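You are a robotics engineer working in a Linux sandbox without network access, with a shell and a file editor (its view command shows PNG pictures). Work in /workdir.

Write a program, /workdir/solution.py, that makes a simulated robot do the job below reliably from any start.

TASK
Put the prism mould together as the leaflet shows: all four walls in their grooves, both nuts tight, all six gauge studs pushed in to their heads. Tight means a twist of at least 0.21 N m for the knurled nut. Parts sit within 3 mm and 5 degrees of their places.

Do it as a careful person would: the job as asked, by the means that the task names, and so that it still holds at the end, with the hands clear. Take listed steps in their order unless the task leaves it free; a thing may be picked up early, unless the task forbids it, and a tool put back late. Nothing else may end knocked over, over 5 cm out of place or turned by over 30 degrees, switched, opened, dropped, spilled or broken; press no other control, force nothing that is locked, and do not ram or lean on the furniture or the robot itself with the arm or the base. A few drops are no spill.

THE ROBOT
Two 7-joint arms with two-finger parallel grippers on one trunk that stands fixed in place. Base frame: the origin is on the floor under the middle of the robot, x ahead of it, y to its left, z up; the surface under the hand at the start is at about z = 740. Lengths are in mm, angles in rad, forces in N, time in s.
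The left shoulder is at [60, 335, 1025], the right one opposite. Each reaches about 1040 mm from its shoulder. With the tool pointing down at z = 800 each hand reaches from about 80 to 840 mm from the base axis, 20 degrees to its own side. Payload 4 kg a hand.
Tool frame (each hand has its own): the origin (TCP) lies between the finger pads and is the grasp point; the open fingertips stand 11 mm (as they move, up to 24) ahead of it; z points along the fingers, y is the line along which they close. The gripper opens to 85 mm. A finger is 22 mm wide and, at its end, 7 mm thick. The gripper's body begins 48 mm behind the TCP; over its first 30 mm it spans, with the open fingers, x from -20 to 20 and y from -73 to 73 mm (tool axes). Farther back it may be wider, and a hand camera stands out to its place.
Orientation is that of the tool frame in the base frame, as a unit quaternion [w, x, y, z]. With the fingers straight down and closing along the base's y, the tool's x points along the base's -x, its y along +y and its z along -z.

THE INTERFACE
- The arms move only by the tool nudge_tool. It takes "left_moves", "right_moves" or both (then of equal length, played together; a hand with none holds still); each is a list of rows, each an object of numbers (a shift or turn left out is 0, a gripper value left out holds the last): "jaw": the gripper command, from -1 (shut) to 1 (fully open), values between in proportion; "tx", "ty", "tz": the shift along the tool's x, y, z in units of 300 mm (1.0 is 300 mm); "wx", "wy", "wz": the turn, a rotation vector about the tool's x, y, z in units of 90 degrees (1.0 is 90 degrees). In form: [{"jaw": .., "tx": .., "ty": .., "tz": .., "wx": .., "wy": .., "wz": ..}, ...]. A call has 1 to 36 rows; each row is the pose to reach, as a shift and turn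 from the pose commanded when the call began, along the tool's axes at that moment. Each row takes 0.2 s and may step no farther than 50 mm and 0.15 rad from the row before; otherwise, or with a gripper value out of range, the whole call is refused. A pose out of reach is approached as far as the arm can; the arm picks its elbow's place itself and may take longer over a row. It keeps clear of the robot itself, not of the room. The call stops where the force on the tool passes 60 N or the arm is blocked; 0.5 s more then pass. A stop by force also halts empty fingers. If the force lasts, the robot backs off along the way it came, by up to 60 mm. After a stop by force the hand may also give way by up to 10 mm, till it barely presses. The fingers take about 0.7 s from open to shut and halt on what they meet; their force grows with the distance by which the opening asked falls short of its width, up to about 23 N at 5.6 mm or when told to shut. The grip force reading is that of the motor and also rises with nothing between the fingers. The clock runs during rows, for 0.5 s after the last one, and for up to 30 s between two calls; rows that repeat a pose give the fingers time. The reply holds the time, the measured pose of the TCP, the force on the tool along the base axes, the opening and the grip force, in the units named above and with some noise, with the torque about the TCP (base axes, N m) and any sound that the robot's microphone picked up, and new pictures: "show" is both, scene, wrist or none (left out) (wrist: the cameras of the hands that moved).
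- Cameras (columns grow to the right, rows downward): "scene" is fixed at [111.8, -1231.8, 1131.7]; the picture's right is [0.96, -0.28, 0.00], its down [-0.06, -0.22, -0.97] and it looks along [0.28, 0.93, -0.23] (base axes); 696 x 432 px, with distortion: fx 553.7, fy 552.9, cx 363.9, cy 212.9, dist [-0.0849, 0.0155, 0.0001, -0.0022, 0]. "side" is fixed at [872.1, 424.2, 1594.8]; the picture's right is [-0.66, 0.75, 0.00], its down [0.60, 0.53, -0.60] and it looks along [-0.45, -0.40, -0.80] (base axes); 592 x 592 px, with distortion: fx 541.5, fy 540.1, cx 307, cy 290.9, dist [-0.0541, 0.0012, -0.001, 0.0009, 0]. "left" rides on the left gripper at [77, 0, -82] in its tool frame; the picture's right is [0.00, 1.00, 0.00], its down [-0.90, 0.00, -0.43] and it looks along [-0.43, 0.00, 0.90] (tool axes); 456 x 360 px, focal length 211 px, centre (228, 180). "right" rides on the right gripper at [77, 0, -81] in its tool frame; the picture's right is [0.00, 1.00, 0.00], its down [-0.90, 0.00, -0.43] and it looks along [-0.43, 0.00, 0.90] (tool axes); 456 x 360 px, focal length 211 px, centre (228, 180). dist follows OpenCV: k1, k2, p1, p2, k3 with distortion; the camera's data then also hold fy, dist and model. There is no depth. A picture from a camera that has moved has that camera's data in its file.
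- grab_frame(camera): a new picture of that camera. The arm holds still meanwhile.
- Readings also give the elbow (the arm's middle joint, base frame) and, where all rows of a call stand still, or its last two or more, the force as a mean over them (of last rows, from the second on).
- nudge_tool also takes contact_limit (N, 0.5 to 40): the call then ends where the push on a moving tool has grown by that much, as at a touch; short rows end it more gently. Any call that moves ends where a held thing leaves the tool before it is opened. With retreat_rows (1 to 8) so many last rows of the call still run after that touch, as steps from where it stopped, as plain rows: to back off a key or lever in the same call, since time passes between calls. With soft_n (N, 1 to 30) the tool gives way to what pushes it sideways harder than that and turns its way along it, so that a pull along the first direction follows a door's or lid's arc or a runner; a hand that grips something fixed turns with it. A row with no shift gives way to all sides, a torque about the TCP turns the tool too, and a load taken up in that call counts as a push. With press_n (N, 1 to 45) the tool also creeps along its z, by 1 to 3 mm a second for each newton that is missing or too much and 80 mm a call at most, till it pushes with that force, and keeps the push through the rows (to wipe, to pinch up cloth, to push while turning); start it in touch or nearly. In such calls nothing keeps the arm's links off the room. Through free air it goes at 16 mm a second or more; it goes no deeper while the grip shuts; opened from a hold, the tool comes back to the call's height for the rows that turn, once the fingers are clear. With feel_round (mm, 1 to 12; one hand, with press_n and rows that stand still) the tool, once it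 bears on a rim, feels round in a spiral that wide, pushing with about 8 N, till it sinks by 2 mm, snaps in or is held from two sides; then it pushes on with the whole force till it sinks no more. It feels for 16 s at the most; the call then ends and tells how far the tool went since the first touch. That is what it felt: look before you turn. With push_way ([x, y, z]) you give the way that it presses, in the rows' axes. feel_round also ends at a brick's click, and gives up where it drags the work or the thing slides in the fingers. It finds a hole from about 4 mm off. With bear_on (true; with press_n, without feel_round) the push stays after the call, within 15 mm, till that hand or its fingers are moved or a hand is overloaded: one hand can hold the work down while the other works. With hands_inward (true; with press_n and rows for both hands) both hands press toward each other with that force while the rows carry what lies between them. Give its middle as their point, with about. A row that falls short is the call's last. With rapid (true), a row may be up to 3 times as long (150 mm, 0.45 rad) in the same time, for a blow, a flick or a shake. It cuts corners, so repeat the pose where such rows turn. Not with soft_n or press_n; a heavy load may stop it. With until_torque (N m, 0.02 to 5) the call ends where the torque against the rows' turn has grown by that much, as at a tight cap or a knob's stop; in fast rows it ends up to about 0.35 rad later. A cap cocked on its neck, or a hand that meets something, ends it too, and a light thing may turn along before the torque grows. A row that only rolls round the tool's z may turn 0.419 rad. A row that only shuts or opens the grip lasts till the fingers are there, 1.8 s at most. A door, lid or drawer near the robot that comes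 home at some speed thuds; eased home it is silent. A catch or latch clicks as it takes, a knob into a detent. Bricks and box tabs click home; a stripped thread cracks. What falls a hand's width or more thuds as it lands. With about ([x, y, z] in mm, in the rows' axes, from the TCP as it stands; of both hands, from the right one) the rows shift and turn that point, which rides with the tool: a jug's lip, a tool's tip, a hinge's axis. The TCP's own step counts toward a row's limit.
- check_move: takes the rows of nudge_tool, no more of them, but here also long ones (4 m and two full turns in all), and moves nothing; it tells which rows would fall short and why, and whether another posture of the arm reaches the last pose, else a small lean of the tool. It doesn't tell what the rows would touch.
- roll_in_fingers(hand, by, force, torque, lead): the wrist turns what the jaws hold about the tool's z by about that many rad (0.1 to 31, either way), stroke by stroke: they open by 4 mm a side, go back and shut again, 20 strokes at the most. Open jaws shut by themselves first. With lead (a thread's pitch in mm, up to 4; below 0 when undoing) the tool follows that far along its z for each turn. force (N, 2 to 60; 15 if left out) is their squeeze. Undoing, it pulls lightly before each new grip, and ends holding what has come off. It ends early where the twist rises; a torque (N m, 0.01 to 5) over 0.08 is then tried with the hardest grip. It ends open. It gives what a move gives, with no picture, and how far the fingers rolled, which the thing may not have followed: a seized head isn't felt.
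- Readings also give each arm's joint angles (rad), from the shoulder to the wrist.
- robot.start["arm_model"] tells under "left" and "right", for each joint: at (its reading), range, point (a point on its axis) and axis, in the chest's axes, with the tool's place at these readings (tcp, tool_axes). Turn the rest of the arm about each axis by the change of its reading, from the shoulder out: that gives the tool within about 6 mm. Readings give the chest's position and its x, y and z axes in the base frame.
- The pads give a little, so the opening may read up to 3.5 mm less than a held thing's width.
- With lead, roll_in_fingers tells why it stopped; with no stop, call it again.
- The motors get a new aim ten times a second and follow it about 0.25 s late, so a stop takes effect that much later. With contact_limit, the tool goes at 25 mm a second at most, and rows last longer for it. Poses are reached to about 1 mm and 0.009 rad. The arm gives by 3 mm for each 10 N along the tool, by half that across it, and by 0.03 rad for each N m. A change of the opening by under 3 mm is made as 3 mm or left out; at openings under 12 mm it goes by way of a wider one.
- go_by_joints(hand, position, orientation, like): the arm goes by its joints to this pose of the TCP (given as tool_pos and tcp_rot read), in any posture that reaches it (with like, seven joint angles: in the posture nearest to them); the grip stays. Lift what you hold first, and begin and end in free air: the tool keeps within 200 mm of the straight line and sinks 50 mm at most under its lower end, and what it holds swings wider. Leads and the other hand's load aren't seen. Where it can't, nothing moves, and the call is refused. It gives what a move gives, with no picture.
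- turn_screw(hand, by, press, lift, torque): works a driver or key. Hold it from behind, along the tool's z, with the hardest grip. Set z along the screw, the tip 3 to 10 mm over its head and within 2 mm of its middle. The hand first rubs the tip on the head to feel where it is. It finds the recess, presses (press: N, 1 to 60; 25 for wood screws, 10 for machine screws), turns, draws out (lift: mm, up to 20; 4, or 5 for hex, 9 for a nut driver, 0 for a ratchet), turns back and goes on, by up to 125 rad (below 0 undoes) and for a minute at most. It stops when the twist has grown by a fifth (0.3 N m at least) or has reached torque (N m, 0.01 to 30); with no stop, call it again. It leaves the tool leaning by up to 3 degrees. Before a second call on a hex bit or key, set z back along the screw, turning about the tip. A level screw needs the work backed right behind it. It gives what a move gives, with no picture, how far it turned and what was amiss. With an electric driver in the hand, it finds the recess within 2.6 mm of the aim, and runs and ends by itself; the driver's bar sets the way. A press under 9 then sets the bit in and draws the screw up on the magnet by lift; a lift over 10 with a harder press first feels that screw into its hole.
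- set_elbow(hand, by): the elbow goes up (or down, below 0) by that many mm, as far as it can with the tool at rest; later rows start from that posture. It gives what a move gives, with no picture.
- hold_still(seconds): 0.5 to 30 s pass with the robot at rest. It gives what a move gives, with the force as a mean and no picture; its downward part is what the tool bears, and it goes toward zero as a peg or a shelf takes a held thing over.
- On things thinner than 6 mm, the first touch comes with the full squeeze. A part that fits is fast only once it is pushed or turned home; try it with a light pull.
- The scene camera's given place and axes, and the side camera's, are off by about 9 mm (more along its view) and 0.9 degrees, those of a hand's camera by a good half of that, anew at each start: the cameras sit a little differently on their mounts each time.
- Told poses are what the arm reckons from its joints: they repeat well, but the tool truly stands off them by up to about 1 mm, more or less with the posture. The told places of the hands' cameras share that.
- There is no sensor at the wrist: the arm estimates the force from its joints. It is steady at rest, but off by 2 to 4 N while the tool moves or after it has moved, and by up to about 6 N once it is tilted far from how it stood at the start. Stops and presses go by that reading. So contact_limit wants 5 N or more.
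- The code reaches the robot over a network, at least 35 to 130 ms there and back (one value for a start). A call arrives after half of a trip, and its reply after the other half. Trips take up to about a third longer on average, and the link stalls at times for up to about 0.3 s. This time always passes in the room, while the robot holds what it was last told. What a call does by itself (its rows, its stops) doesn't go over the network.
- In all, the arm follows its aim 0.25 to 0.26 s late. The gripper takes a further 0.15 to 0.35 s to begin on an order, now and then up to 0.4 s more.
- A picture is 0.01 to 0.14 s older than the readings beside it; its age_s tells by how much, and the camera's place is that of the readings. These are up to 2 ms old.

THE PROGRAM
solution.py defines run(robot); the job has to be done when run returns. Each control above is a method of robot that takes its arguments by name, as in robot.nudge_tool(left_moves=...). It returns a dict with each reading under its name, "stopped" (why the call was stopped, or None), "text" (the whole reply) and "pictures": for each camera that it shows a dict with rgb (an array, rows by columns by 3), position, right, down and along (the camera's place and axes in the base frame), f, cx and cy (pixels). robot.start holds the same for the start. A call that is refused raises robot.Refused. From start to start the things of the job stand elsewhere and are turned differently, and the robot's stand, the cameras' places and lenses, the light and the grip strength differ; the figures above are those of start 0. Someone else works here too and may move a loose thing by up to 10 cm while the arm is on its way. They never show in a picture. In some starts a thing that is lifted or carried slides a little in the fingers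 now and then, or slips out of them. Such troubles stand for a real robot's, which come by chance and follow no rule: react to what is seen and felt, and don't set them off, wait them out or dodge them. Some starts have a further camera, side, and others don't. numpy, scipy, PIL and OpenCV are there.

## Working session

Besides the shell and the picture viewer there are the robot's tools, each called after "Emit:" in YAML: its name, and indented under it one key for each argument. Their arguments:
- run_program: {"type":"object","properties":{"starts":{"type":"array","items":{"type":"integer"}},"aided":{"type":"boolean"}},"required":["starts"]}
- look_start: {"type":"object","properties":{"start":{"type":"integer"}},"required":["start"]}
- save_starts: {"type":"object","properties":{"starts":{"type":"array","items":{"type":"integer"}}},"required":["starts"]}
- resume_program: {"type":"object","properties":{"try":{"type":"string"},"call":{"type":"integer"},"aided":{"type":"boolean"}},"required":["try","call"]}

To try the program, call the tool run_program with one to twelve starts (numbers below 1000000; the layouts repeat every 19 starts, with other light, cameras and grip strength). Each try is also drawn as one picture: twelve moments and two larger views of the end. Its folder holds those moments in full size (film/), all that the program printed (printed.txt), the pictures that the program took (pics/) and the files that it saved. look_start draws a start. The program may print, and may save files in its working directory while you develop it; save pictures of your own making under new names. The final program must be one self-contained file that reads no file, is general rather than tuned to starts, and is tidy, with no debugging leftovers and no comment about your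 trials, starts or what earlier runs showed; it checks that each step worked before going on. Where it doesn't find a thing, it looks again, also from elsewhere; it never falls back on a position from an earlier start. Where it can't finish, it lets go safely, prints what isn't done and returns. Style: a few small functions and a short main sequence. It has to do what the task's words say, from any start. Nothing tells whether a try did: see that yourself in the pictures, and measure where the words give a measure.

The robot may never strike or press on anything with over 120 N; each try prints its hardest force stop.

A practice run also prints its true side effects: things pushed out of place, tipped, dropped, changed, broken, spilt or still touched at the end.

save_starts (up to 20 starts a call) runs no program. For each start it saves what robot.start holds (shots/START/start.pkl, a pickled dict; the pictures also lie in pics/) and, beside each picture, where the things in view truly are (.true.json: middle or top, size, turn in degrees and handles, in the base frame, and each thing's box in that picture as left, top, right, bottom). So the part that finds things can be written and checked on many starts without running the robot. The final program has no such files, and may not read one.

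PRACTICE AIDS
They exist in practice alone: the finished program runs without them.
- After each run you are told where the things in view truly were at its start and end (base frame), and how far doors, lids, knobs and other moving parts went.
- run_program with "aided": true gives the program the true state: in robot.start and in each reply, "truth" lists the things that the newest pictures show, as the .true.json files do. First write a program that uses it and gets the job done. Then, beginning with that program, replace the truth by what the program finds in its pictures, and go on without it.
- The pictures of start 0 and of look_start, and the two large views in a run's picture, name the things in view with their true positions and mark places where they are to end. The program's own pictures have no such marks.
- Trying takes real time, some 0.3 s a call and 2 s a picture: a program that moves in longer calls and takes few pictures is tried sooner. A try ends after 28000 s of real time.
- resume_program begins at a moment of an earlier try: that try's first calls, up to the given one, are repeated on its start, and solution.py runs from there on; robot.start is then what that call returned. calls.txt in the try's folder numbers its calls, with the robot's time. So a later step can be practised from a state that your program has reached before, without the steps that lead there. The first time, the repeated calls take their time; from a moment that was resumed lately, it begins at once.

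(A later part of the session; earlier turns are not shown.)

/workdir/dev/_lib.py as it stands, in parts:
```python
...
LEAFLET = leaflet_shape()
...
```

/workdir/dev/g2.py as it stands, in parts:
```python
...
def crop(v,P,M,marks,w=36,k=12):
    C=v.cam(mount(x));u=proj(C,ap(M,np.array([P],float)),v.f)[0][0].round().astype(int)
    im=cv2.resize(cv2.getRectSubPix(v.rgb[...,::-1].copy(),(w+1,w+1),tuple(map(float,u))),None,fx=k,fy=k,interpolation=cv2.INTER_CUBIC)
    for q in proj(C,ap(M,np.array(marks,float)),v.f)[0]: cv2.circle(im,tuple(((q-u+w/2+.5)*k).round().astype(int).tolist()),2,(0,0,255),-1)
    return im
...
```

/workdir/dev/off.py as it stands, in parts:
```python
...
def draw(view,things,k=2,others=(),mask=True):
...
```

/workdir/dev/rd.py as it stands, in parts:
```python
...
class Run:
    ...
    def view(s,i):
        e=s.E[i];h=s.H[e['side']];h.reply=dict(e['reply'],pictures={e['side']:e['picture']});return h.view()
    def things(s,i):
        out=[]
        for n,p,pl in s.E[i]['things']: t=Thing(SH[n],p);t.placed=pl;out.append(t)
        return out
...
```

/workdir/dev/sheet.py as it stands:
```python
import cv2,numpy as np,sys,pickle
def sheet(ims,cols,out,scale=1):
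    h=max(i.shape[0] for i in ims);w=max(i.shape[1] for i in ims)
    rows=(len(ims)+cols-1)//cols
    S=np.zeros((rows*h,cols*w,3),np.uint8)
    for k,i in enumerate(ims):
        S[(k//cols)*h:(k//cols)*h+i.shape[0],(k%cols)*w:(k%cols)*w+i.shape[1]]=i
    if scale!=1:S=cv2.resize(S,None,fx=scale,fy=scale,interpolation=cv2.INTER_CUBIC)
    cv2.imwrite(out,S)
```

```bash
cd /workdir && tail -45 runs/008_start0/dbg.txt | cut -c1-220; echo; grep -v "view" runs/008_start4/dbg.txt | cut -c1-200 | sed -n '1,400p' | tail -150
```

```text
  59  183.7 mould 0.76 [0.05 0.18 -0.01 | -0.01 -0.01 -0.03] [493.13 -13.64 754.66]
  59  183.7    off [0.05 -0.63 49.89 | -0.03 -2.41 0.02] gap 53.75
  59  183.7 attempt 4 55
  60  185.5   > nudge_tool {'contact_limit': 10} [487.   72.5 847.8] F [-0.1 -0.1 -3.1] M [-0.26  0.13 -0.21] 16.00 
  60  185.5    at mouth [0.78 0.36 -0.56 | -0.26 0.19 0.02]
  61  192.1   > nudge_tool {'contact_limit': 15} [488.4  72.6 841.1] F [ 0.2 -0.1 -2.1] M [-0.07  0.21  0.17] 16.00 
  62  192.8   view 26 right
  62  192.8 held 0.90 [0.79 -0.02 -0.08 | 0.01 -1.93 0.04] 16.00 [-0.2 -0.3 -2.1]
  62  192.8 mould 0.89 [-1.76 -1.68 1.20 | 0.02 -0.04 -0.03] [494.85 -11.91 755.86]
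  62  192.8    off [1.43 2.09 49.30 | 0.17 -2.04 -0.02] gap 52.56
  62  192.8 attempt 5 55
  63  194.8   > nudge_tool {'contact_limit': 10} [488.6  74.8 849.4] F [ 0.6 -0.2 -3.4] M [-0.11 -0.02  0.02] 16.00 
  63  194.8    at mouth [0.32 -0.17 0.09 | -0.16 -0.10 0.01]
  64  201.3   > nudge_tool {'contact_limit': 15} [488.8  74.9 841.8] F [ 0.8 -0.6 -2.7] M [ 0.01  0.22 -0.02] 16.00 
  65  202.1   view 27 right
  65  202.1 held 0.91 [0.53 0.01 0.06 | 0.01 -1.48 0.04] 16.00 [ 1.  -0.5 -2.8]
  65  202.1 mould 0.95 [0.07 0.02 0.00 | 0.01 -0.01 0.00] [494.78 -11.94 755.86]
  65  202.1    off [0.23 -0.60 49.96 | -0.02 -1.39 0.05] gap 52.18
  65  202.1 attempt 6 20
  66  205.0   > nudge_tool {'contact_limit': 10} [488.5  74.9 827.5] F [ 1.5  0.1 -0.2] M [-0.11  0.19 -0.1 ] 16.00 stopped in row 11 (right hand): the force on the tool changed by as much as was asked; the commanded pos
  66  205.0    at mouth [-0.13 -0.27 13.27 | 0.08 -0.18 0.05]
  67  206.3   > nudge_tool {'contact_limit': 15} [488.7  75.  827.3] F [ 0.5  0.7 -0.4] M [-0.21 -0.15 -0.11] 16.00 stopped in row 1 (right hand): the force on the tool changed by as much as was asked; the commanded pose
  68  207.1   view 28 right
  68  207.1 held 0.65 [0.74 -0.07 1.54 | -0.00 -5.06 0.02] 16.00 [0.4 0.4 0. ]
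  68  207.1 mould 0.87 [0.05 -0.08 0.12 | 0.01 -0.02 0.01] [494.73 -11.86 755.98]
  68  207.1    off [-0.20 -0.30 33.77 | -0.02 -4.93 0.03] gap 41.66
  68  207.1 attempt 7 20
  69  208.9   > nudge_tool {'contact_limit': 10} [487.6  74.9 826.4] F [ 0.1  0.6 -0.1] M [-0.23 -0.03  0.07] 16.00 stopped in row 6 (right hand): the force on the tool changed by as much as was asked; the commanded pose
  69  208.9    at mouth [0.02 -0.27 10.67 | -0.02 -1.76 -0.08]
  70  210.3   > nudge_tool {'contact_limit': 15} [488.9  75.7 825.6] F [ 1.3  0.3 -0.7] M [-0.2  -0.2   0.15] 16.00 stopped in row 3 (right hand): the force on the tool changed by as much as was asked; the commanded pose
  71  211.0   view 29 right
  71  211.0 held 0.61 [0.43 0.04 1.02 | 0.00 -3.54 -0.02] 16.00 [ 0.9  1.9 -0.5]
  71  211.0 mould 0.70 [0.55 0.97 -0.45 | -0.01 0.01 -0.12] [494.2  -12.84 755.54]
  71  211.0    off [-1.13 -1.30 32.13 | 0.07 -2.98 0.09] gap 36.90
  71  211.0 Traceback (most recent call last):
  File "solution.py", line 1172, in run
    fill(bench,place)
    ~~~~^^^^^^^^^^^^^
  File "solution.py", line 1118, in fill
    insert(bench, hand, place)
    ~~~~~~^^^^^^^^^^^^^^^^^^^^
  File "solution.py", line 1095, in insert
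    raise Trouble(f"the {shape.name} does not go in")
<run_path>.Trouble: the end plate does not go in


 127  536.0 mould 0.86 [0.02 -0.11 -0.08 | -0.01 0.02 0.02] [535.15 -59.29 752.63]
 127  536.0    off [0.22 -0.69 10.06 | -0.10 0.04 -2.24] gap 10.06
 127  536.0 attempt 1 None
 128  538.6   > nudge_tool {'contact_limit': 7} [439.5  26.8 828. ] F [ 0.  -0.8  2.8] M [-0.29  0.32  0.16] 27.90 stopped in row 6 (right hand): the force on the tool changed by as much as was asked;
 129  539.5 held 0.74 [0.21 0.20 0.15 | 0.00 0.10 1.65] 27.90 [ 0.  -0.9  2.7]
 129  539.5 mould 0.86 [0.01 -0.04 0.12 | 0.00 0.02 0.01] [535.15 -59.33 752.75]
 129  539.5    off [0.33 -1.08 7.03 | -0.19 0.03 -3.20] gap 7.03
 130  606.0   > roll_in_fingers {'hand': 'right', 'by': 31.0, 'force': 15, 'torque': 0.23, 'lead': 1.0} [440.2  26.7 824.4] F [-0.7  1.9  0.3] M [-0.36 -0.17  0.03] 42.00 fingers rolled: 17.977 / stro
 131  665.8   > roll_in_fingers {'hand': 'right', 'by': 31.0, 'force': 15, 'torque': 0.23, 'lead': 1.0} [439.6  26.7 822.8] F [ 1.4  2.4 -0.7] M [-0.42  0.2   0.07] 42.00 fingers rolled: 13.265 / stro
 132  717.6   > roll_in_fingers {'hand': 'right', 'by': 31.0, 'force': 15, 'torque': 0.23, 'lead': 1.0} [440.   26.2 821.5] F [-0.5  0.9 -0.1] M [-0.31 -0.02  0.03] 42.40 fingers rolled: 6.51 / stroke
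 133  735.8   > roll_in_fingers {'hand': 'right', 'by': 2.0, 'force': 30, 'torque': 0.3, 'lead': 1.0} [438.8  24.5 821.3] F [-0.1  2.1 -0.1] M [-0.39  0.    0.05] 41.20 fingers rolled: 2.007 / strokes
 137  740.3 plan wall 0.00 inf
 137  740.3 == wall left True [589.43 179.78 759.53] 91.48 [-0.05  0.11  0.  ] (np.float64(568.0708039749477), np.float64(0.8854855002631465), np.float64(0.7660327364187359))
 140  754.9 close look 0.79 [0.82 0.37 0.11 | -0.00 -0.00 -0.35]
 143  760.4   > nudge_tool {'contact_limit': 10} [588.8 178.8 776.5] F [-0.6 -0.2 -1.2] M [ 0.02 -0.12  0.03] 23.90 
 144  761.9 gripped 10.10 23.1 [0.11 0.43 -0.29 | 0.18 0.10 -0.02]
 146  765.0 held 0.74 [0.44 1.38 2.21 | 0.00 -2.53 -0.60] 10.10 [-1.6 -1.2 -5.9]
 148  770.9 held 0.88 [0.37 -0.22 -0.72 | -0.00 1.53 0.33] 10.10 [-0.4 -0.7 -5.6]
 148  770.9 mould 0.86 [-2.04 0.20 1.82 | 0.12 -0.13 0.09] [533.12 -59.19 754.57]
 148  770.9    off [-0.61 -2.23 52.17 | 0.32 1.96 -0.55] gap 54.76
 150  773.4 held 0.88 [-0.03 -0.04 0.07 | -0.00 0.39 0.07] 10.10 [ 0.3 -0.7 -5.3]
 150  773.4 mould 0.89 [-0.24 0.13 0.10 | 0.04 -0.05 -0.05] [532.87 -59.07 754.66]
 150  773.4    off [-0.38 0.44 45.97 | -0.08 0.66 -0.13] gap 46.84
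 150  773.4 attempt 0 40
 151  775.2   > nudge_tool {'contact_limit': 10} [458.8 -60.4 836. ] F [ 0.1 -0.9 -5.3] M [-0.05 -0.17 -0.13] 10.10 
 151  775.2    at mouth [0.14 -0.03 0.44 | -0.25 0.13 -0.23]
 152  781.9   > nudge_tool {'contact_limit': 15} [458.9 -60.8 827.9] F [ 2.   0.  -4.6] M [-0.07  0.03  0.01] 10.10 
 153  782.8 held 0.88 [-0.00 -0.03 0.02 | -0.00 0.17 0.03] 10.10 [ 1.8  0.4 -5.2]
 153  782.8 mould 0.89 [0.03 -0.04 -0.14 | 0.01 -0.00 0.02] [532.91 -59.11 754.52]
 153  782.8    off [-0.09 -0.03 35.03 | 0.11 0.04 -0.15] gap 35.08
 153  782.8 attempt 1 None
 154  789.4   > nudge_tool {'contact_limit': 7} [458.8 -60.8 791. ] F [-0.5 -0.3 -2.9] M [-0.07 -0.2   0.03] 10.10 
 155  790.3 held 0.88 [0.16 0.07 0.11 | 0.00 -0.54 -0.11] 10.10 [-0.4 -0.2 -3.2]
 155  790.3 mould 0.85 [-0.03 0.02 -0.09 | 0.00 -0.03 0.01] [532.87 -59.09 754.43]
 155  790.3    off [-0.39 -0.05 -2.18 | 0.14 -0.47 -0.06] gap -1.56
 159  795.7 plan wall 0.00 inf
 159  795.7 == wall left True [434.24 275.21 759.92] 91.56 [ 0.12 -0.09  0.  ] (np.float64(601.6076882964245), np.float64(0.9743864189544953), np.float64(0.8166561689955838))
 161  804.8 close look 0.88 [0.07 0.45 -0.85 | -0.00 -0.00 -0.06]
 164  810.2   > nudge_tool {'contact_limit': 10} [434.6 275.6 775.3] F [ 0.3 -1.2 -0.1] M [ 0.14 -0.04 -0.02] 24.40 
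 165  811.7 gripped 10.10 22.7 [0.40 -0.17 0.35 | 0.12 0.09 -0.24]
 167  814.6 held 0.82 [-0.14 0.59 0.52 | 0.00 0.95 -0.29] 10.10 [-0.8 -1.9 -5.3]
 169  823.3 held 0.88 [0.28 -0.07 0.70 | -0.00 -0.87 -0.12] 10.10 [-1.1 -0.5 -4. ]
 169  823.3 mould 0.95 [0.11 -0.28 -0.19 | 0.03 0.07 -0.01] [532.99 -59.36 754.24]
 169  823.3    off [-0.10 0.68 51.83 | -0.07 -0.80 -0.05] gap 52.88
 171  826.0 held 0.88 [0.05 0.00 0.13 | 0.00 -0.23 -0.01] 10.10 [-0.3 -1.5 -4.4]
 171  826.0 mould 0.94 [0.04 0.00 0.04 | 0.02 -0.04 -0.04] [533.03 -59.36 754.28]
 171  826.0    off [0.37 0.03 44.82 | 0.08 -0.52 -0.00] gap 45.50
 171  826.0 attempt 0 40
 172  827.8   > nudge_tool {'contact_limit': 10} [508.4 -60.3 834.8] F [-1.2 -1.6 -5.3] M [ 0.23 -0.33 -0.14] 10.10 
 172  827.8    at mouth [0.38 0.54 0.36 | 0.23 -0.06 0.07]
 173  834.5   > nudge_tool {'contact_limit': 15} [508.8 -60.8 827.3] F [-1.5 -1.1 -3.7] M [ 0.19 -0.29 -0.03] 10.10 
 174  835.3 held 0.88 [0.05 -0.06 0.05 | -0.00 -0.04 -0.07] 10.10 [-1.4 -1.8 -4. ]
 174  835.3 mould 0.93 [-0.00 -0.06 -0.01 | -0.02 0.00 0.01] [533.03 -59.42 754.28]
 174  835.3    off [-0.64 0.00 34.86 | -0.16 -0.05 -0.14] gap 34.94
 174  835.3 attempt 1 None
 175  842.0   > nudge_tool {'contact_limit': 7} [508.8 -60.4 790.3] F [-1.2 -0.7 -2.7] M [ 0.   -0.21  0.05] 10.10 
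 176  842.9 held 0.87 [-0.20 -0.08 0.10 | -0.00 0.00 -0.04] 10.10 [-1.2 -0.7 -2.9]
 176  842.9 mould 0.89 [0.02 -0.02 -0.00 | -0.03 -0.05 -0.02] [533.05 -59.44 754.27]
 176  842.9    off [0.21 -0.40 -1.77 | -0.11 -0.11 -0.12] gap -1.62
 180  848.4 plan wall 0.00 inf
 180  848.4 == wall right True [363.94 113.13 759.98] 91.50 [ 0.12 -0.11  0.  ] (np.float64(576.0618398494223), np.float64(0.9046261481410289), np.float64(2.0452036974227354))
 183  861.8 close look 0.88 [0.06 -0.16 -2.03 | 0.00 0.00 -0.31]
 186  867.3   > nudge_tool {'contact_limit': 10} [363.9 114.3 774.1] F [1.  2.1 0.7] M [-0.39  0.18  0.19] 23.90 
 187  869.1 gripped 10.10 22.4 [-0.09 -0.11 0.21 | 0.19 0.11 0.07]
 189  872.0 held 0.88 [0.12 -0.06 0.39 | -0.00 0.69 -0.10] 10.10 [ 0.   0.9 -7.3]
 191  877.2 held 0.88 [0.28 -0.26 0.36 | -0.00 -1.06 0.03] 10.10 [-1.1  3.4 -5.3]
 191  877.2 mould 0.76 [1.24 -0.29 -0.57 | -0.08 0.12 0.11] [534.29 -59.69 753.7 ]
 191  877.2    off [0.40 0.92 52.61 | -0.12 -0.97 -0.23] gap 53.89
 193  879.7 held 0.88 [0.08 -0.07 -0.18 | -0.00 -0.62 0.09] 10.10 [ 0.6  2.8 -4.7]
 193  879.7 mould 0.74 [0.00 0.01 -0.07 | -0.02 0.04 -0.00] [534.29 -59.69 753.63]
 193  879.7    off [0.43 -0.34 45.51 | 0.07 -0.81 0.15] gap 46.58
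 193  879.7 attempt 0 40
 194  881.5   > nudge_tool {'contact_limit': 10} [559.1 -57.5 832.7] F [-1.6  1.6 -5. ] M [-0.22 -0.26  0.18] 10.10 
 194  881.5    at mouth [0.19 -0.37 -0.10 | 0.27 -0.38 0.11]
 195  888.1   > nudge_tool {'contact_limit': 15} [558.3 -56.9 825.5] F [ 0.7  0.7 -4.1] M [-0.14 -0.01  0.16] 10.10 
 196  889.0 held 0.88 [-0.03 0.07 -0.29 | 0.00 -0.16 0.05] 10.10 [ 0.7  0.8 -4. ]
 196  889.0 mould 0.76 [0.12 -0.04 -0.13 | 0.03 0.05 0.01] [534.42 -59.72 753.5 ]
 196  889.0    off [0.52 0.18 35.68 | -0.09 0.02 -0.12] gap 35.70
 196  889.0 attempt 1 None
 197  895.8   > nudge_tool {'contact_limit': 7} [559.1 -57.9 789.3] F [-0.5  0.  -2.9] M [0.14 0.01 0.16] 10.10 
 198  896.6 held 0.87 [0.04 0.05 -0.37 | 0.00 -0.64 -0.21] 10.10 [ 0.6  0.1 -2. ]
 198  896.6 mould 0.73 [-0.07 0.01 -0.36 | -0.00 0.01 0.04] [534.34 -59.72 753.14]
 198  896.6    off [0.07 -0.43 -0.72 | -0.07 -1.06 -0.01] gap 0.68
 202  902.0 plan wall 0.00 inf
 202  902.0 == wall left True [555.35 335.54 765.83] 91.66 [0.04 0.11 0.  ] (np.float64(679.5533442953284), np.float64(1.226121401498678), np.float64(0.9207485807295354))
 205  913.5 close look 0.90 [0.12 0.82 -1.23 | -0.00 0.00 -0.00]
 208  918.9   > nudge_tool {'contact_limit': 10} [554.5 334.9 781. ] F [ 0.  -0.7  0.8] M [ 0.09 -0.1   0.01] 24.40 
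 209  920.6 gripped 10.10 22.3 [0.68 -0.11 0.15 | 0.04 0.10 0.08]
 211  923.5 held 0.87 [1.52 0.89 0.73 | 0.00 -2.06 -0.25] 10.10 [-0.2  0.5 -6.2]
 213  929.2 held 0.84 [-0.18 -0.06 -0.30 | -0.00 1.38 0.07] 10.10 [-1.5 -0.5 -5.7]
 213  929.2 mould 0.75 [-1.30 0.54 0.52 | -0.02 -0.13 -0.17] [533.03 -59.21 753.66]
 213  929.2    off [-0.29 -2.17 51.51 | 0.10 1.33 0.20] gap 53.26
 215  931.7 held 0.82 [-0.34 0.22 -1.31 | 0.00 2.54 -0.24] 10.10 [-1.3 -0.5 -2.1]
 215  931.7 mould 0.70 [-0.07 -0.10 0.04 | 0.02 0.02 -0.03] [532.96 -59.31 753.71]
 215  931.7    off [-0.22 -0.66 47.47 | 0.10 2.94 0.60] gap 51.35
 215  931.7 attempt 0 40
 216  933.6   > nudge_tool {'contact_limit': 10} [608.6 -57.3 831.3] F [-2.1 -0.9 -4.1] M [ 0.05 -0.05 -0.19] 10.10 
 216  933.6    at mouth [-0.03 0.74 -0.38 | 0.29 -0.37 0.13]
 217  940.3   > nudge_tool {'contact_limit': 15} [608.8 -56.8 823.9] F [-3.  -1.  -3.6] M [0.07 0.   0.01] 10.10 
 218  941.2 held 0.80 [0.08 -0.25 -1.50 | -0.00 2.43 -0.19] 10.10 [-2.9 -1.  -3.9]
 218  941.2 mould 0.75 [-0.09 0.03 -0.15 | 0.01 0.06 -0.02] [532.87 -59.29 753.56]
 218  941.2    off [-0.36 0.16 36.27 | 0.21 2.28 0.24] gap 39.28
 218  941.2 attempt 1 40
 219  943.3   > nudge_tool {'contact_limit': 10} [609.2 -57.3 830.5] F [-3.3 -1.3 -5.9] M [0.1  0.08 0.02] 10.10 
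 219  943.3    at mouth [-0.38 -0.17 0.57 | 0.21 0.12 0.17]
 220  950.0   > nudge_tool {'contact_limit': 15} [608.9 -57.7 823. ] F [-3.6 -2.7 -1.1] M [ 0.21 -0.08  0.23] 10.10 
 221  950.8 held 0.83 [-0.29 -0.03 0.46 | -0.00 0.93 -0.11] 10.10 [-3.6 -2.8 -1.6]
 221  950.8 mould 0.81 [-0.12 0.03 -0.22 | -0.05 0.02 -0.03] [532.75 -59.26 753.34]
 221  950.8    off [-0.69 0.18 35.29 | 0.10 1.09 0.24] gap 36.72
 221  950.8 attempt 2 None
 222  953.1   > nudge_tool {'contact_limit': 7} [609.1 -57.6 822.5] F [-1.8 -2.1 -4.6] M [ 0.05 -0.18  0.02] 10.10 stopped in row 6 (left hand): the force on the tool changed by as much as was asked; 
 223  954.0 held 0.84 [-0.78 -0.03 0.19 | 0.00 0.38 0.15] 10.10 [-3.7 -2.1 -2.4]
 223  954.0 mould 0.86 [0.09 -0.00 0.00 | -0.02 0.01 -0.03] [532.84 -59.26 753.34]
 223  954.0    off [-0.10 0.08 35.05 | 0.21 1.45 0.23] gap 36.97
 223  954.0 attempt 3 None
 224  956.2   > nudge_tool {'contact_limit': 7} [608.8 -57.7 822.5] F [-1.5 -3.9 -5. ] M [ 0.01 -0.07  0.12] 10.10 stopped in row 6 (left hand): the force on the tool changed by as much as was asked; 
 225  957.1 held 0.85 [-0.33 -0.03 0.23 | -0.00 0.64 -0.10] 10.10 [-3.2 -3.  -3.1]
 225  957.1 mould 0.85 [-0.09 -0.01 -0.05 | -0.01 0.01 0.00] [532.75 -59.27 753.29]
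 225  957.1    off [0.09 0.19 34.57 | -0.19 1.97 0.21] gap 37.17
 225  957.1 attempt 4 None
 226  959.3   > nudge_tool {'contact_limit': 7} [609.  -57.8 822.5] F [-1.6 -3.6 -4.6] M [-0.06 -0.17 -0.07] 10.10 stopped in row 5 (left hand): the force on the tool changed by as much as was asked; 
 227  960.1 held 0.83 [-0.20 0.02 0.11 | 0.00 0.43 0.01] 10.10 [-3.6 -2.7 -2.9]
 227  960.1 mould 0.84 [-0.01 0.01 0.01 | 0.00 -0.01 0.00] [532.74 -59.27 753.31]
 227  960.1    off [0.23 0.03 34.25 | 0.09 1.98 0.22] gap 36.86
 227  960.1 attempt 5 None
 228  962.4   > nudge_tool {'contact_limit': 7} [609.1 -57.9 822.3] F [-1.6 -3.5 -4.8] M [-0.01 -0.15 -0.12] 10.10 stopped in row 6 (left hand): the force on the tool changed by as much as was asked; 
 229  963.2 held 0.82 [-1.16 -0.00 0.26 | -0.00 0.68 -0.00] 10.10 [-2.9 -4.7 -4.8]
 229  963.2 mould 0.82 [0.00 -0.00 0.02 | -0.01 0.00 -0.02] [532.75 -59.27 753.32]
 229  963.2    off [0.91 -0.04 33.91 | 0.21 2.42 0.19] gap 37.10
 229  963.2 attempt 6 None
 230  965.3   > nudge_tool {'contact_limit': 7} [609.1 -58.  822.1] F [-1.8 -3.7 -3.8] M [ 0.1  -0.1   0.02] 10.10 stopped in row 6 (left hand): the force on the tool changed by as much as was asked; 
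 231  966.2 held 0.80 [-0.06 0.03 -0.14 | 0.00 0.27 -0.04] 10.10 [-3.8 -3.8 -3.7]
 231  966.2 mould 0.79 [-0.14 -0.11 -0.03 | 0.03 -0.07 -0.01] [532.61 -59.38 753.29]
 231  966.2    off [1.08 -0.06 33.79 | 0.36 2.31 0.26] gap 36.84
 231  966.2 attempt 7 None
 232  968.5   > nudge_tool {'contact_limit': 7} [608.7 -58.5 822.2] F [-2.3 -3.4 -3.4] M [-0.04 -0.12  0.05] 10.10 stopped in row 6 (left hand): the force on the tool changed by as much as was asked; 
 233  969.3 held 0.82 [-0.40 -0.05 0.47 | -0.00 0.91 0.08] 10.10 [-3.7 -4.1 -3.2]
 233  969.3 mould 0.69 [0.10 -0.06 0.17 | 0.02 0.02 0.05] [532.71 -59.44 753.46]
 233  969.3    off [1.70 -0.17 33.38 | -0.08 2.92 0.13] gap 37.23
 233  969.3 Traceback (most recent call last):
  File "solution.py", line 1172, in run
    fill(bench,place)
    ~~~~^^^^^^^^^^^^^
  File "solution.py", line 1118, in fill
    insert(bench, hand, place)
    ~~~~~~^^^^^^^^^^^^^^^^^^^^
  File "solution.py", line 1095, in insert
    raise Trouble(f"the {shape.name} does not go in")
<run_path>.Trouble: the wall does not go in
```

```bash
cd /workdir && grep -v "view" runs/008_start0/dbg.txt | cut -c1-170 | head -42; echo; for s in 3 14; do grep -v "view" runs/008_start$s/dbg.txt | cut -c1-190 | awk '/plan wall/{f=1} f' | head -32; done; cd dev; python3 rd.py 008_start0 3 1.3 19 20 21 22 23 28
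```

```text
  17   43.0 calibrate right 0.95 [491.41 -14.99 754.11]
  34   89.6 calibrate left 0.99 [492.63 -16.24 754.02]
  34   89.6 plan end plate 0.00 inf
  34   89.6 == end plate right True [ 551.83 -208.21  760.15] -178.36 [-0.  0.  0.] (np.float64(598.4667368731992), np.float64(0.9649425392924451), np.float64(0.725132138
  37  131.4 close look 0.94 [0.40 -0.13 -0.04 | -0.00 0.00 0.08]
  40  136.6   > nudge_tool {'contact_limit': 10} [ 552.7 -209.3  776.7] F [-0.5 -0.3  1. ] M [-0.03  0.02 -0.01] 30.00 
  41  137.9 gripped 16.00 23.0 [0.20 0.17 0.26 | 0.09 0.04 -0.02]
  43  140.6 held 0.88 [-0.07 -0.21 0.28 | -0.00 -0.02 -0.07] 16.00 [-0.2 -0.1 -4.4]
  45  145.1 held 0.86 [-0.15 0.06 0.20 | 0.00 -0.62 -0.00] 16.00 [-1.5  0.  -3.1]
  45  145.1 mould 0.88 [-0.59 -2.75 0.55 | 0.02 -0.04 -0.05] [493.14 -13.48 754.57]
  45  145.1    off [1.42 2.49 66.02 | -0.02 -0.53 0.15] gap 66.88
  47  147.3 held 0.89 [0.12 0.09 -0.13 | 0.00 0.55 -0.07] 16.00 [-0.7 -0.1 -2. ]
  47  147.3 mould 0.89 [-0.07 -0.06 0.11 | 0.03 -0.00 0.01] [493.21 -13.41 754.68]
  47  147.3    off [-0.52 0.48 60.10 | 0.13 0.45 0.19] gap 60.82
  47  147.3 attempt 0 55
  48  148.8   > nudge_tool {'contact_limit': 10} [491.3  73.2 848.9] F [-0.2 -0.9 -2.3] M [ 0.19  0.04 -0.09] 16.00 
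  48  148.8    at mouth [-0.01 0.22 0.32 | 0.08 0.16 -0.19]
  49  155.4   > nudge_tool {'contact_limit': 15} [491.2  73.6 841.2] F [-0.7 -1.4 -0.8] M [-0.17 -0.13  0.1 ] 16.00 
  50  156.1 held 0.87 [0.82 -0.10 0.12 | 0.00 -2.71 -0.05] 16.00 [-0.3 -0.9 -0.3]
  50  156.1 mould 0.91 [0.01 -0.04 -0.05 | -0.01 0.01 0.01] [493.19 -13.37 754.63]
  50  156.1    off [-0.27 -0.81 50.11 | 0.07 -2.77 -0.07] gap 54.54
  50  156.1 attempt 1 55
  51  158.1   > nudge_tool {'contact_limit': 10} [490.   73.4 848.2] F [ 0.9 -0.9 -3.5] M [ 0.1   0.13 -0.09] 16.00 
  51  158.1    at mouth [0.44 -0.13 -0.43 | -0.11 -0.05 -0.14]
  52  164.6   > nudge_tool {'contact_limit': 15} [490.1  72.8 841.5] F [ 0.2  0.8 -1.6] M [-0.26  0.12  0.09] 16.00 
  53  165.4 held 0.87 [1.08 0.04 -0.11 | 0.00 -2.32 -0.03] 16.00 [ 0.5  0.5 -1.9]
  53  165.4 mould 0.86 [-0.07 0.05 0.06 | -0.00 0.00 -0.01] [493.26 -13.43 754.69]
  53  165.4    off [-0.18 0.11 50.70 | 0.07 -2.17 0.03] gap 54.17
  53  165.4 attempt 2 55
  54  167.3   > nudge_tool {'contact_limit': 10} [489.8  73.8 848.2] F [-0.3  0.2 -2.9] M [-0.12 -0.1  -0.18] 16.00 
  54  167.3    at mouth [-0.39 -0.51 -0.28 | 0.03 -0.08 0.01]
  55  173.8   > nudge_tool {'contact_limit': 15} [489.7  72.7 841.4] F [-0.7  0.1 -1.7] M [-0.07  0.01 -0.15] 16.00 
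  56  174.6 held 0.90 [0.80 -0.00 0.09 | 0.01 -2.07 0.01] 16.00 [-0.7  0.3 -1.5]
  56  174.6 mould 0.85 [0.08 0.03 -0.02 | -0.01 -0.01 -0.06] [493.18 -13.46 754.67]
  56  174.6    off [-0.29 0.32 50.35 | -0.18 -2.09 0.01] gap 53.69
  56  174.6 attempt 3 55
  57  176.4   > nudge_tool {'contact_limit': 10} [489.1  73.2 848.8] F [ 0.1 -0.3 -3.4] M [-0.24 -0.07 -0.18] 16.00 
  57  176.4    at mouth [-0.52 -0.03 0.33 | -0.05 0.16 -0.04]
  58  183.0   > nudge_tool {'contact_limit': 15} [488.7  73.6 841. ] F [ 0.6  0.2 -1.5] M [-0.24  0.21 -0.09] 16.00 
  59  183.7 held 0.91 [0.83 -0.01 0.05 | 0.01 -2.27 -0.01] 16.00 [ 0.7  0.6 -1.6]
  59  183.7 mould 0.76 [0.05 0.18 -0.01 | -0.01 -0.01 -0.03] [493.13 -13.64 754.66]
  59  183.7    off [0.05 -0.63 49.89 | -0.03 -2.41 0.02] gap 53.75

 137  729.9 plan wall 0.00 inf
 137  729.9 == wall left True [583.62 503.26 765.71] 83.69 [0.16 0.02 0.  ] (np.float64(466.0398274034983), np.float64(0.6555776530332994), np.float64(1.1962116331701038))
 140  741.5 close look 0.94 [0.48 0.36 -0.92 | -0.00 -0.00 0.13]
 143  746.9   > nudge_tool {'contact_limit': 10} [582.9 503.7 780.7] F [ 0.4 -0.4  0.4] M [-0.06  0.19 -0.05] 24.10 
 144  748.5 gripped 10.00 40.2 [0.48 0.07 -0.47 | -0.15 0.10 0.03]
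 146  751.5 held 0.86 [0.33 0.27 1.53 | 0.00 -1.39 -0.11] 10.00 [-0.1 -0.9 -5.9]
 148  757.0 held 0.84 [-0.22 0.10 1.77 | 0.00 -1.16 -0.14] 10.00 [ 0.  -1.2 -4.1]
 148  757.0 mould 0.78 [-1.93 -1.06 0.70 | -0.10 0.00 -0.16] [542.84 113.31 753.59]
 148  757.0    off [1.05 -2.44 48.45 | 0.15 -1.21 0.40] gap 50.05
 150  759.4 held 0.85 [0.09 -0.04 0.81 | -0.00 -0.27 0.00] 10.00 [ 0.5 -0.6 -5. ]
 150  759.4 mould 0.80 [0.02 0.05 -0.14 | 0.03 -0.00 0.00] [542.87 113.36 753.45]
 150  759.4    off [-0.85 -0.18 42.91 | -0.10 -0.24 0.32] gap 43.22
 150  759.4 attempt 0 40
 151  760.6   > nudge_tool {'contact_limit': 10} [469.2 122.3 837. ] F [ 0.6 -1.2 -5.4] M [ 0.22  0.13 -0.16] 10.00 
 151  760.6    at mouth [0.50 -0.56 -0.24 | -0.05 -0.25 0.33]
 152  767.2   > nudge_tool {'contact_limit': 15} [468.8 122.6 830.5] F [-0.5  3.1 -1.3] M [-0.24  0.03  0.07] 10.00 
 153  768.0 held 0.86 [0.06 -0.00 0.59 | -0.00 -0.05 -0.03] 10.00 [-0.4  3.  -1.5]
 153  768.0 mould 0.84 [0.02 0.06 0.02 | 0.05 0.01 0.01] [542.9  113.42 753.47]
 153  768.0    off [0.63 0.19 34.99 | 0.00 0.24 -0.17] gap 35.31
 153  768.0 attempt 1 None
 154  770.8   > nudge_tool {'contact_limit': 7} [468.7 123.  826.9] F [-0.4  2.  -4.2] M [-0.02 -0.03  0.05] 10.00 stopped in row 8 (left hand): the force on the tool changed by as much as w
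 155  771.6 held 0.86 [-1.02 -0.02 -0.34 | 0.00 1.49 -0.07] 10.00 [ 0.4  2.8 -3. ]
 155  771.6 mould 0.85 [0.06 0.06 0.04 | 0.03 0.00 -0.01] [542.97 113.47 753.51]
 155  771.6    off [1.06 0.01 32.23 | 0.09 1.62 -0.10] gap 34.36
 155  771.6 attempt 2 None
 156  773.7   > nudge_tool {'contact_limit': 7} [468.7 122.7 826.8] F [-0.4  2.5 -4.1] M [-0.14 -0.01  0.09] 10.00 stopped in row 5 (left hand): the force on the tool changed by as much as w
 157  774.5 held 0.86 [-0.42 0.02 -0.22 | 0.00 0.70 0.03] 10.00 [-0.4  2.6 -3.9]
 157  774.5 mould 0.85 [0.07 -0.01 0.11 | -0.02 0.02 0.01] [543.04 113.45 753.62]
 157  774.5    off [1.22 0.09 31.74 | 0.10 2.10 -0.10] gap 34.51
 157  774.5 attempt 3 None
 158  776.6   > nudge_tool {'contact_limit': 7} [468.8 122.5 826.4] F [-0.7 -1.7 -5.3] M [ 0.09 -0.05 -0.05] 10.00 stopped in row 5 (left hand): the force on the tool changed by as much as w
 159  777.4 held 0.86 [-0.15 0.04 -0.01 | 0.00 0.67 -0.00] 10.00 [ 0.9 -1.9 -6.1]
 134  720.6 plan wall 0.00 inf
 134  720.6 == wall left True [476.67 368.52 760.07] -89.81 [-0.17 -0.03 -0.  ] (np.float64(623.9323953896708), np.float64(1.0329109751952428), np.float64(-2.0725402110639184))
 137  730.9 close look 0.85 [0.42 0.67 -1.42 | -0.00 -0.00 0.31]
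 140  736.1   > nudge_tool {'contact_limit': 10} [476.4 369.  775.5] F [ 0.2 -1.1  0.8] M [0.26 0.1  0.09] 24.40 
 141  737.4 gripped 9.90 24.7 [0.14 -0.36 -0.16 | 0.11 -0.20 -0.16]
 143  740.4 held 0.72 [0.05 -0.30 1.52 | -0.00 -1.64 -0.37] 9.90 [-0.5  0.5 -6.5]
 145  748.1 held 0.86 [0.19 0.25 -0.11 | 0.00 -0.14 0.25] 9.90 [-1.8 -0.6 -4.5]
 145  748.1 mould 0.76 [1.26 -0.35 1.25 | -0.20 -0.10 0.17] [525.53  37.04 753.92]
 145  748.1    off [-0.03 0.43 50.47 | 0.21 -0.25 -0.51] gap 50.80
 147  750.5 held 0.86 [0.08 -0.02 -0.19 | 0.00 -0.33 -0.00] 9.90 [-0.8 -0.2 -3.8]
 147  750.5 mould 0.75 [0.14 0.19 -0.18 | -0.02 -0.07 0.05] [525.39  36.85 753.74]
 147  750.5    off [0.00 -0.28 45.04 | 0.08 -0.30 -0.09] gap 45.43
 147  750.5 attempt 0 40
 148  752.2   > nudge_tool {'contact_limit': 10} [600.2  38.  833.4] F [-0.9 -1.5 -3.9] M [ 0.36 -0.19  0.09] 9.90 
 148  752.2    at mouth [-0.42 -0.22 -0.70 | 0.02 -0.29 0.00]
 149  758.8   > nudge_tool {'contact_limit': 15} [600.4  36.8 826.7] F [-2.9 -1.6 -2.9] M [ 0.22 -0.25 -0.17] 9.90 
 150  759.6 held 0.86 [-0.04 -0.04 -0.12 | -0.00 0.07 0.02] 9.90 [-3.3 -2.1 -3.1]
 150  759.6 mould 0.87 [0.68 1.18 -1.00 | 0.10 -0.08 -0.11] [524.72  35.66 752.74]
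 150  759.6    off [-0.65 0.52 36.51 | -0.14 0.30 -0.19] gap 36.91
 150  759.6 attempt 1 None
 151  761.8   > nudge_tool {'contact_limit': 7} [600.3  36.5 825.7] F [ 0.  -1.6 -3.7] M [ 0.18 -0.04 -0.03] 9.90 stopped in row 5 (left hand): the force on the tool changed by as much as wa
 152  762.5 held 0.86 [-0.13 0.13 -0.19 | 0.00 0.25 0.13] 9.90 [-0.7 -1.3 -3. ]
 152  762.5 mould 0.88 [-0.13 -0.05 0.10 | -0.02 -0.01 -0.03] [524.85  35.71 752.84]
 152  762.5    off [-0.50 0.38 35.82 | 0.25 0.75 -0.15] gap 36.81
 152  762.5 attempt 2 None
 153  764.7   > nudge_tool {'contact_limit': 7} [599.9  36.4 825.5] F [-0.2 -1.1 -2.1] M [ 0.23 -0.05 -0.03] 9.90 stopped in row 5 (left hand): the force on the tool changed by as much as wa
 154  765.4 held 0.86 [-0.11 -0.12 -0.07 | -0.00 -0.15 -0.20] 9.90 [ 0.9 -3.4 -2.9]
 154  765.4 mould 0.89 [0.06 -0.01 -0.12 | 0.02 -0.01 0.01] [524.79  35.72 752.72]
 154  765.4    off [-0.02 0.16 35.66 | 0.05 0.51 -0.08] gap 36.33
 154  765.4 attempt 3 None
 155  767.7   > nudge_tool {'contact_limit': 7} [599.9  36.4 825.2] F [ 0.7 -2.2 -3.4] M [ 0.28 -0.09  0.02] 9.90 stopped in row 6 (left hand): the force on the tool changed by as much as wa
 156  768.5 held 0.86 [-0.12 -0.02 -0.06 | -0.00 0.12 -0.02] 9.90 [ 0.9 -3.6 -4.2]
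```

View /workdir/view/a.png

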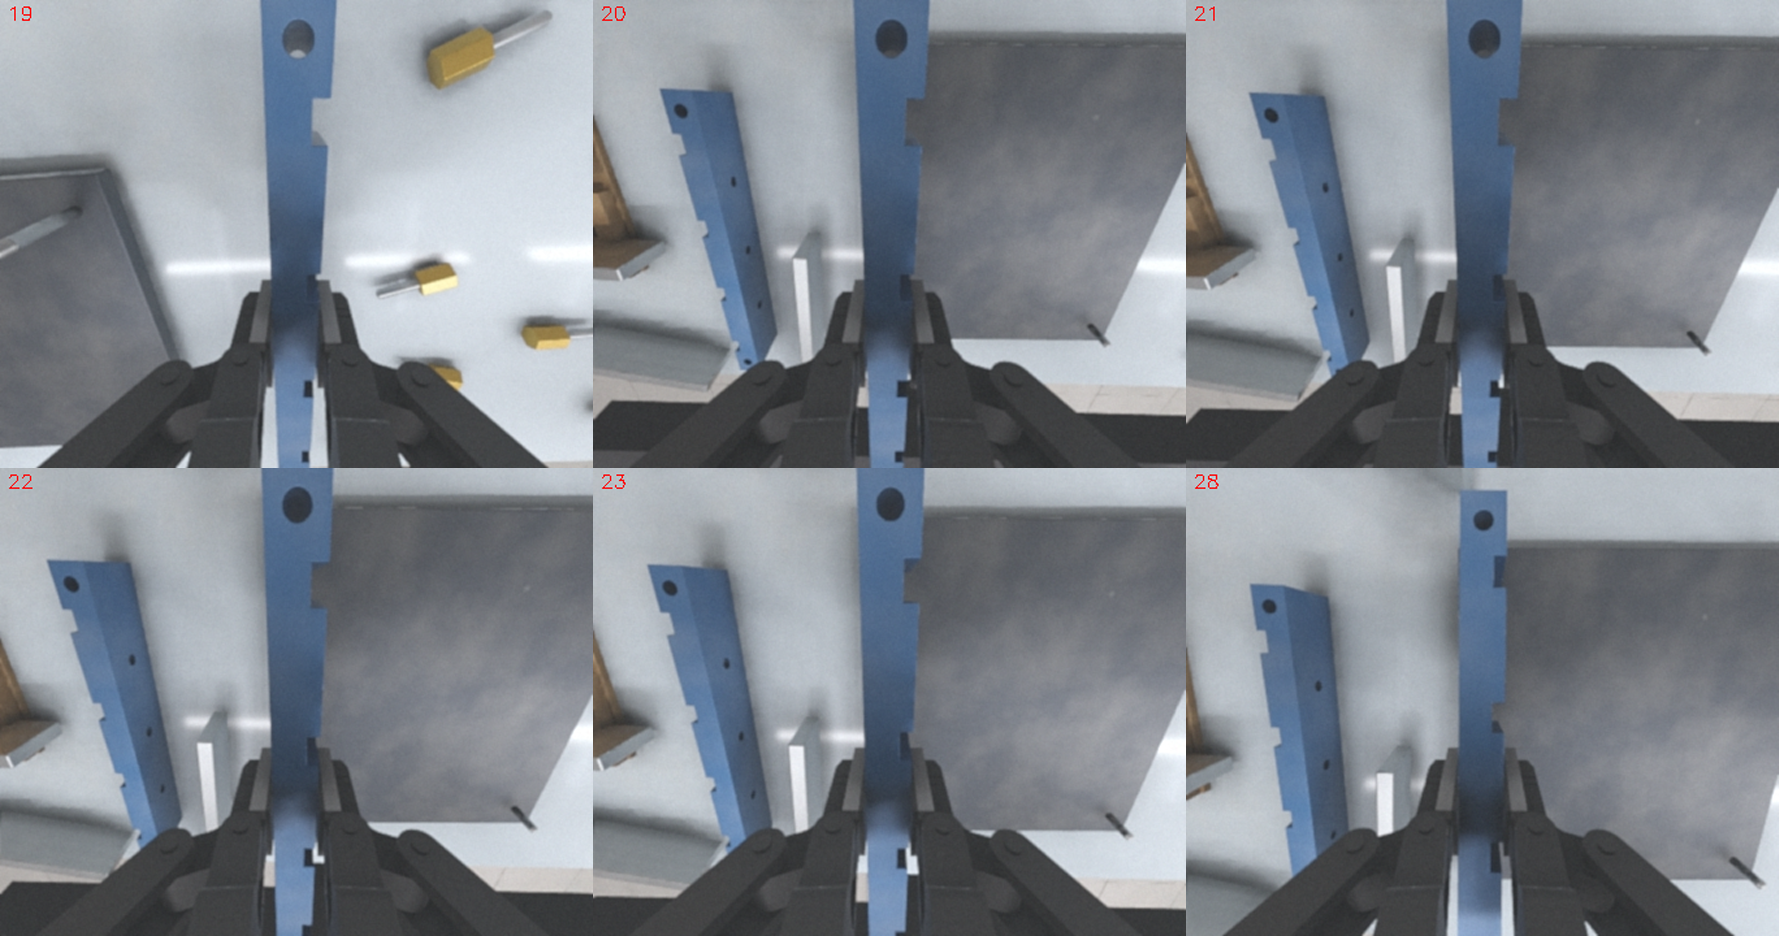

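```bash
cd /workdir && for s in 3 4 14; do grep -n -E "view|== wall|attempt" runs/008_start$s/dbg.txt | awk '/== wall/{f=1} f' | awk '{printf "%s %s %s; ", $4,$5,($4=="view"?"":$6)}'; echo; done; ls runs/008_start3/film
```

```text
== wall left; view 52 ; view 53 ; view 54 ; view 55 ; attempt 0 40; view 56 ; attempt 1 None; view 57 ; attempt 2 None; view 58 ; attempt 3 None; view 59 ; attempt 4 None; view 60 ; attempt 5 None; view 61 ; attempt 6 None; view 62 ; attempt 7 None; view 63 ; 
== wall left; view 52 ; view 53 ; view 54 ; view 55 ; attempt 0 40; view 56 ; attempt 1 None; view 57 ; view 58 ; view 59 ; == wall left; view 60 ; view 61 ; view 62 ; view 63 ; attempt 0 40; view 64 ; attempt 1 None; view 65 ; view 66 ; view 67 ; == wall right; view 68 ; view 69 ; view 70 ; view 71 ; attempt 0 40; view 72 ; attempt 1 None; view 73 ; view 74 ; view 75 ; == wall left; view 76 ; view 77 ; view 78 ; view 79 ; attempt 0 40; view 80 ; attempt 1 40; view 81 ; attempt 2 None; view 82 ; attempt 3 None; view 83 ; attempt 4 None; view 84 ; attempt 5 None; view 85 ; attempt 6 None; view 86 ; attempt 7 None; view 87 ; 
== wall left; view 52 ; view 53 ; view 54 ; view 55 ; attempt 0 40; view 56 ; attempt 1 None; view 57 ; attempt 2 None; view 58 ; attempt 3 None; view 59 ; attempt 4 None; view 60 ; attempt 5 None; view 61 ; attempt 6 None; view 62 ; attempt 7 None; view 63 ; 
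00_0s.png
01_23s.png
02_51s.png
03_79s.png
04_103s.png
05_159s.png
06_201s.png
07_237s.png
08_286s.png
09_477s.png
10_675s.png
11_789s.png
```

```bash
cd /workdir/dev && cat > m.py <<'E'
from rd import *
# python3 m.py cols scale RUN:idx[d][@x0,y0,x1,y1] ...
cols=int(sys.argv[1]);sc=float(sys.argv[2]);ims=[];RR={}
for a in sys.argv[3:]:
    run,a=a.split(':');R=RR.setdefault(run,None) or Run(run);RR[run]=R
    a,*crop=a.split('@');crop=[int(c) for c in crop[0].split(',')] if crop else [0,0,456,360]
    if a.endswith('d'):
        i=int(a[:-1]);T=R.things(min(i+1,len(R.E)-1));v=R.view(i)
        if R.E[i]['held']:
            j=min(i+1,len(R.E)-1);g=R.E[j]['grip'] if R.E[j]['held'] else R.E[i]['grip'];P=v.tool@inv(g)
            min([t for t in T if t.shape.name==R.E[i]['held'] and not t.placed],key=lambda t:norm(t.at-P[:3,3])).pose=P
        im=draw(v,[t for t in T if t.shape is not LEAFLET],4,T)[crop[1]*4:crop[3]*4,crop[0]*4:crop[2]*4]
        im=cv2.resize(im,None,fx=sc/4,fy=sc/4,interpolation=cv2.INTER_AREA)
    else: im=cv2.resize(R.E[int(a)]['picture']['rgb'][crop[1]:crop[3],crop[0]:crop[2],::-1].copy(),None,fx=sc,fy=sc,interpolation=cv2.INTER_CUBIC)
    cv2.putText(im,run[-7:]+':'+a,(5,15),0,.5,(0,0,255),1);ims.append(im)
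sheet(ims,cols,'/workdir/view/a.png')
E
python3 m.py 3 1.3 008_start3:54 008_start3:56 008_start3:63 008_start4:57 008_start4:59 008_start4:87
```

```text
(no output)
```

View /workdir/view/a.png

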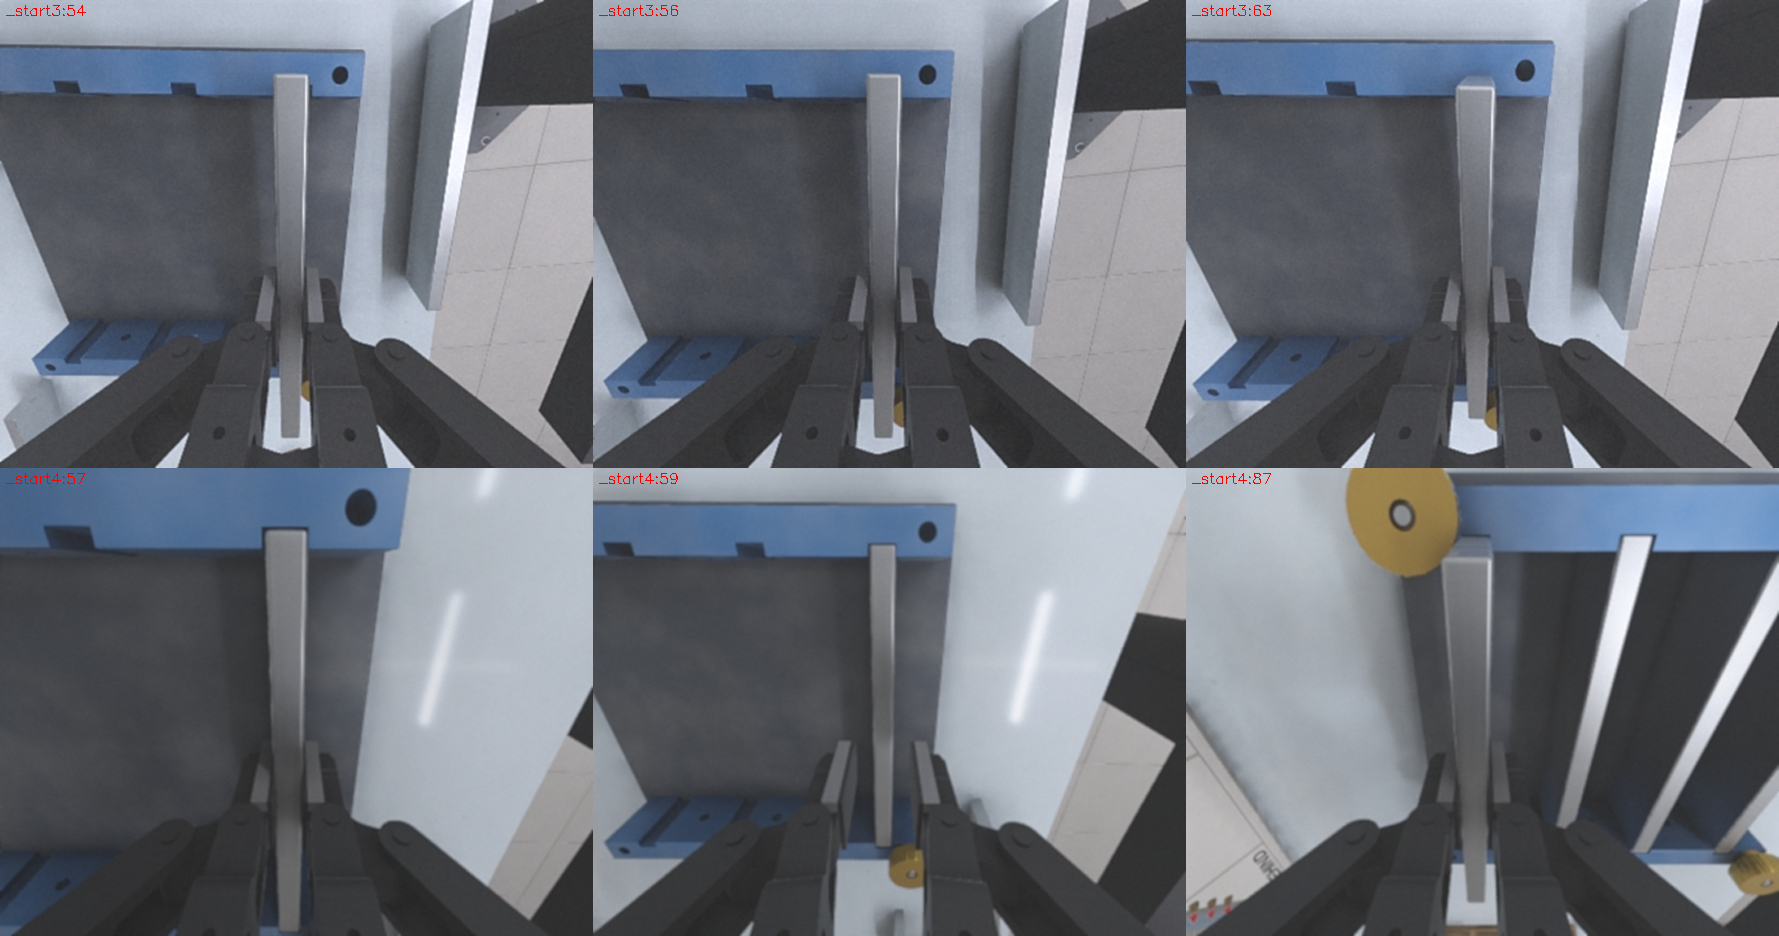

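```bash
cd /workdir/dev && ls ../view ../runs/002_start0/pics | head -80; cat show.py; python3 m.py 3 3.6 008_start4:78@60,0,220,130 008_start4:79@60,0,220,130 008_start4:80@100,0,260,130 008_start4:81@100,0,260,130 008_start4:87@100,0,260,130 008_start4:59@150,230,310,360
```

```text
../runs/002_start0/pics:
000_left.json
000_left.png
000_right.json
000_right.png
000_scene.json
000_scene.png
000_side.json
000_side.png
003_left.json
003_left.png
006_left.json
006_left.png
008_left.json
008_left.png
010_left.json
010_left.png
013_left.json
013_left.png
015_left.json
015_left.png
017_left.json
017_left.png
020_left.json
020_left.png
022_left.json
022_left.png
026_right.json
026_right.png
028_right.json
028_right.png
031_right.json
031_right.png
034_right.json
034_right.png
037_right.json
037_right.png
039_right.json
039_right.png
041_right.json
041_right.png
044_right.json
044_right.png

../view:
a.png
b.png
c.png
fit_base0.png
fit_base1.png
fit_base2.png
fit_base3.png
fit_base4.png
fit_base5.png
fit_hand0.png
fit_nut1.png
fit_pinA0.png
fit_pinA1.png
fit_pinB0.png
fit_pinB1.png
fit_plate0.png
fit_plate1.png
fit_plate2.png
fit_plate3.png
fit_plate4.png
fit_plate5.png
fit_stud0.png
fit_stud1.png
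fit_stud2.png
truth.txt
import sys,pickle,cv2,numpy as np
sys.path.insert(0,'/workdir/dev')
from sheet import sheet
# usage: show.py dir cols scale names...
d=sys.argv[1];cols=int(sys.argv[2]);sc=float(sys.argv[3]);ims=[]
for n in sys.argv[4:]:
    if n.endswith('.png'): i=cv2.imread(f'{d}/{n}')
    else: i=pickle.load(open(f'{d}/{n}.pkl','rb'))['pic']['rgb'][...,::-1].copy()
    if n.startswith('leaf'): i=i[::-1,::-1].copy()
    cv2.putText(i,n[-16:],(5,12),0,.4,(0,0,255),1);ims.append(i)
sheet(ims,cols,'/workdir/view/a.png',sc)
```

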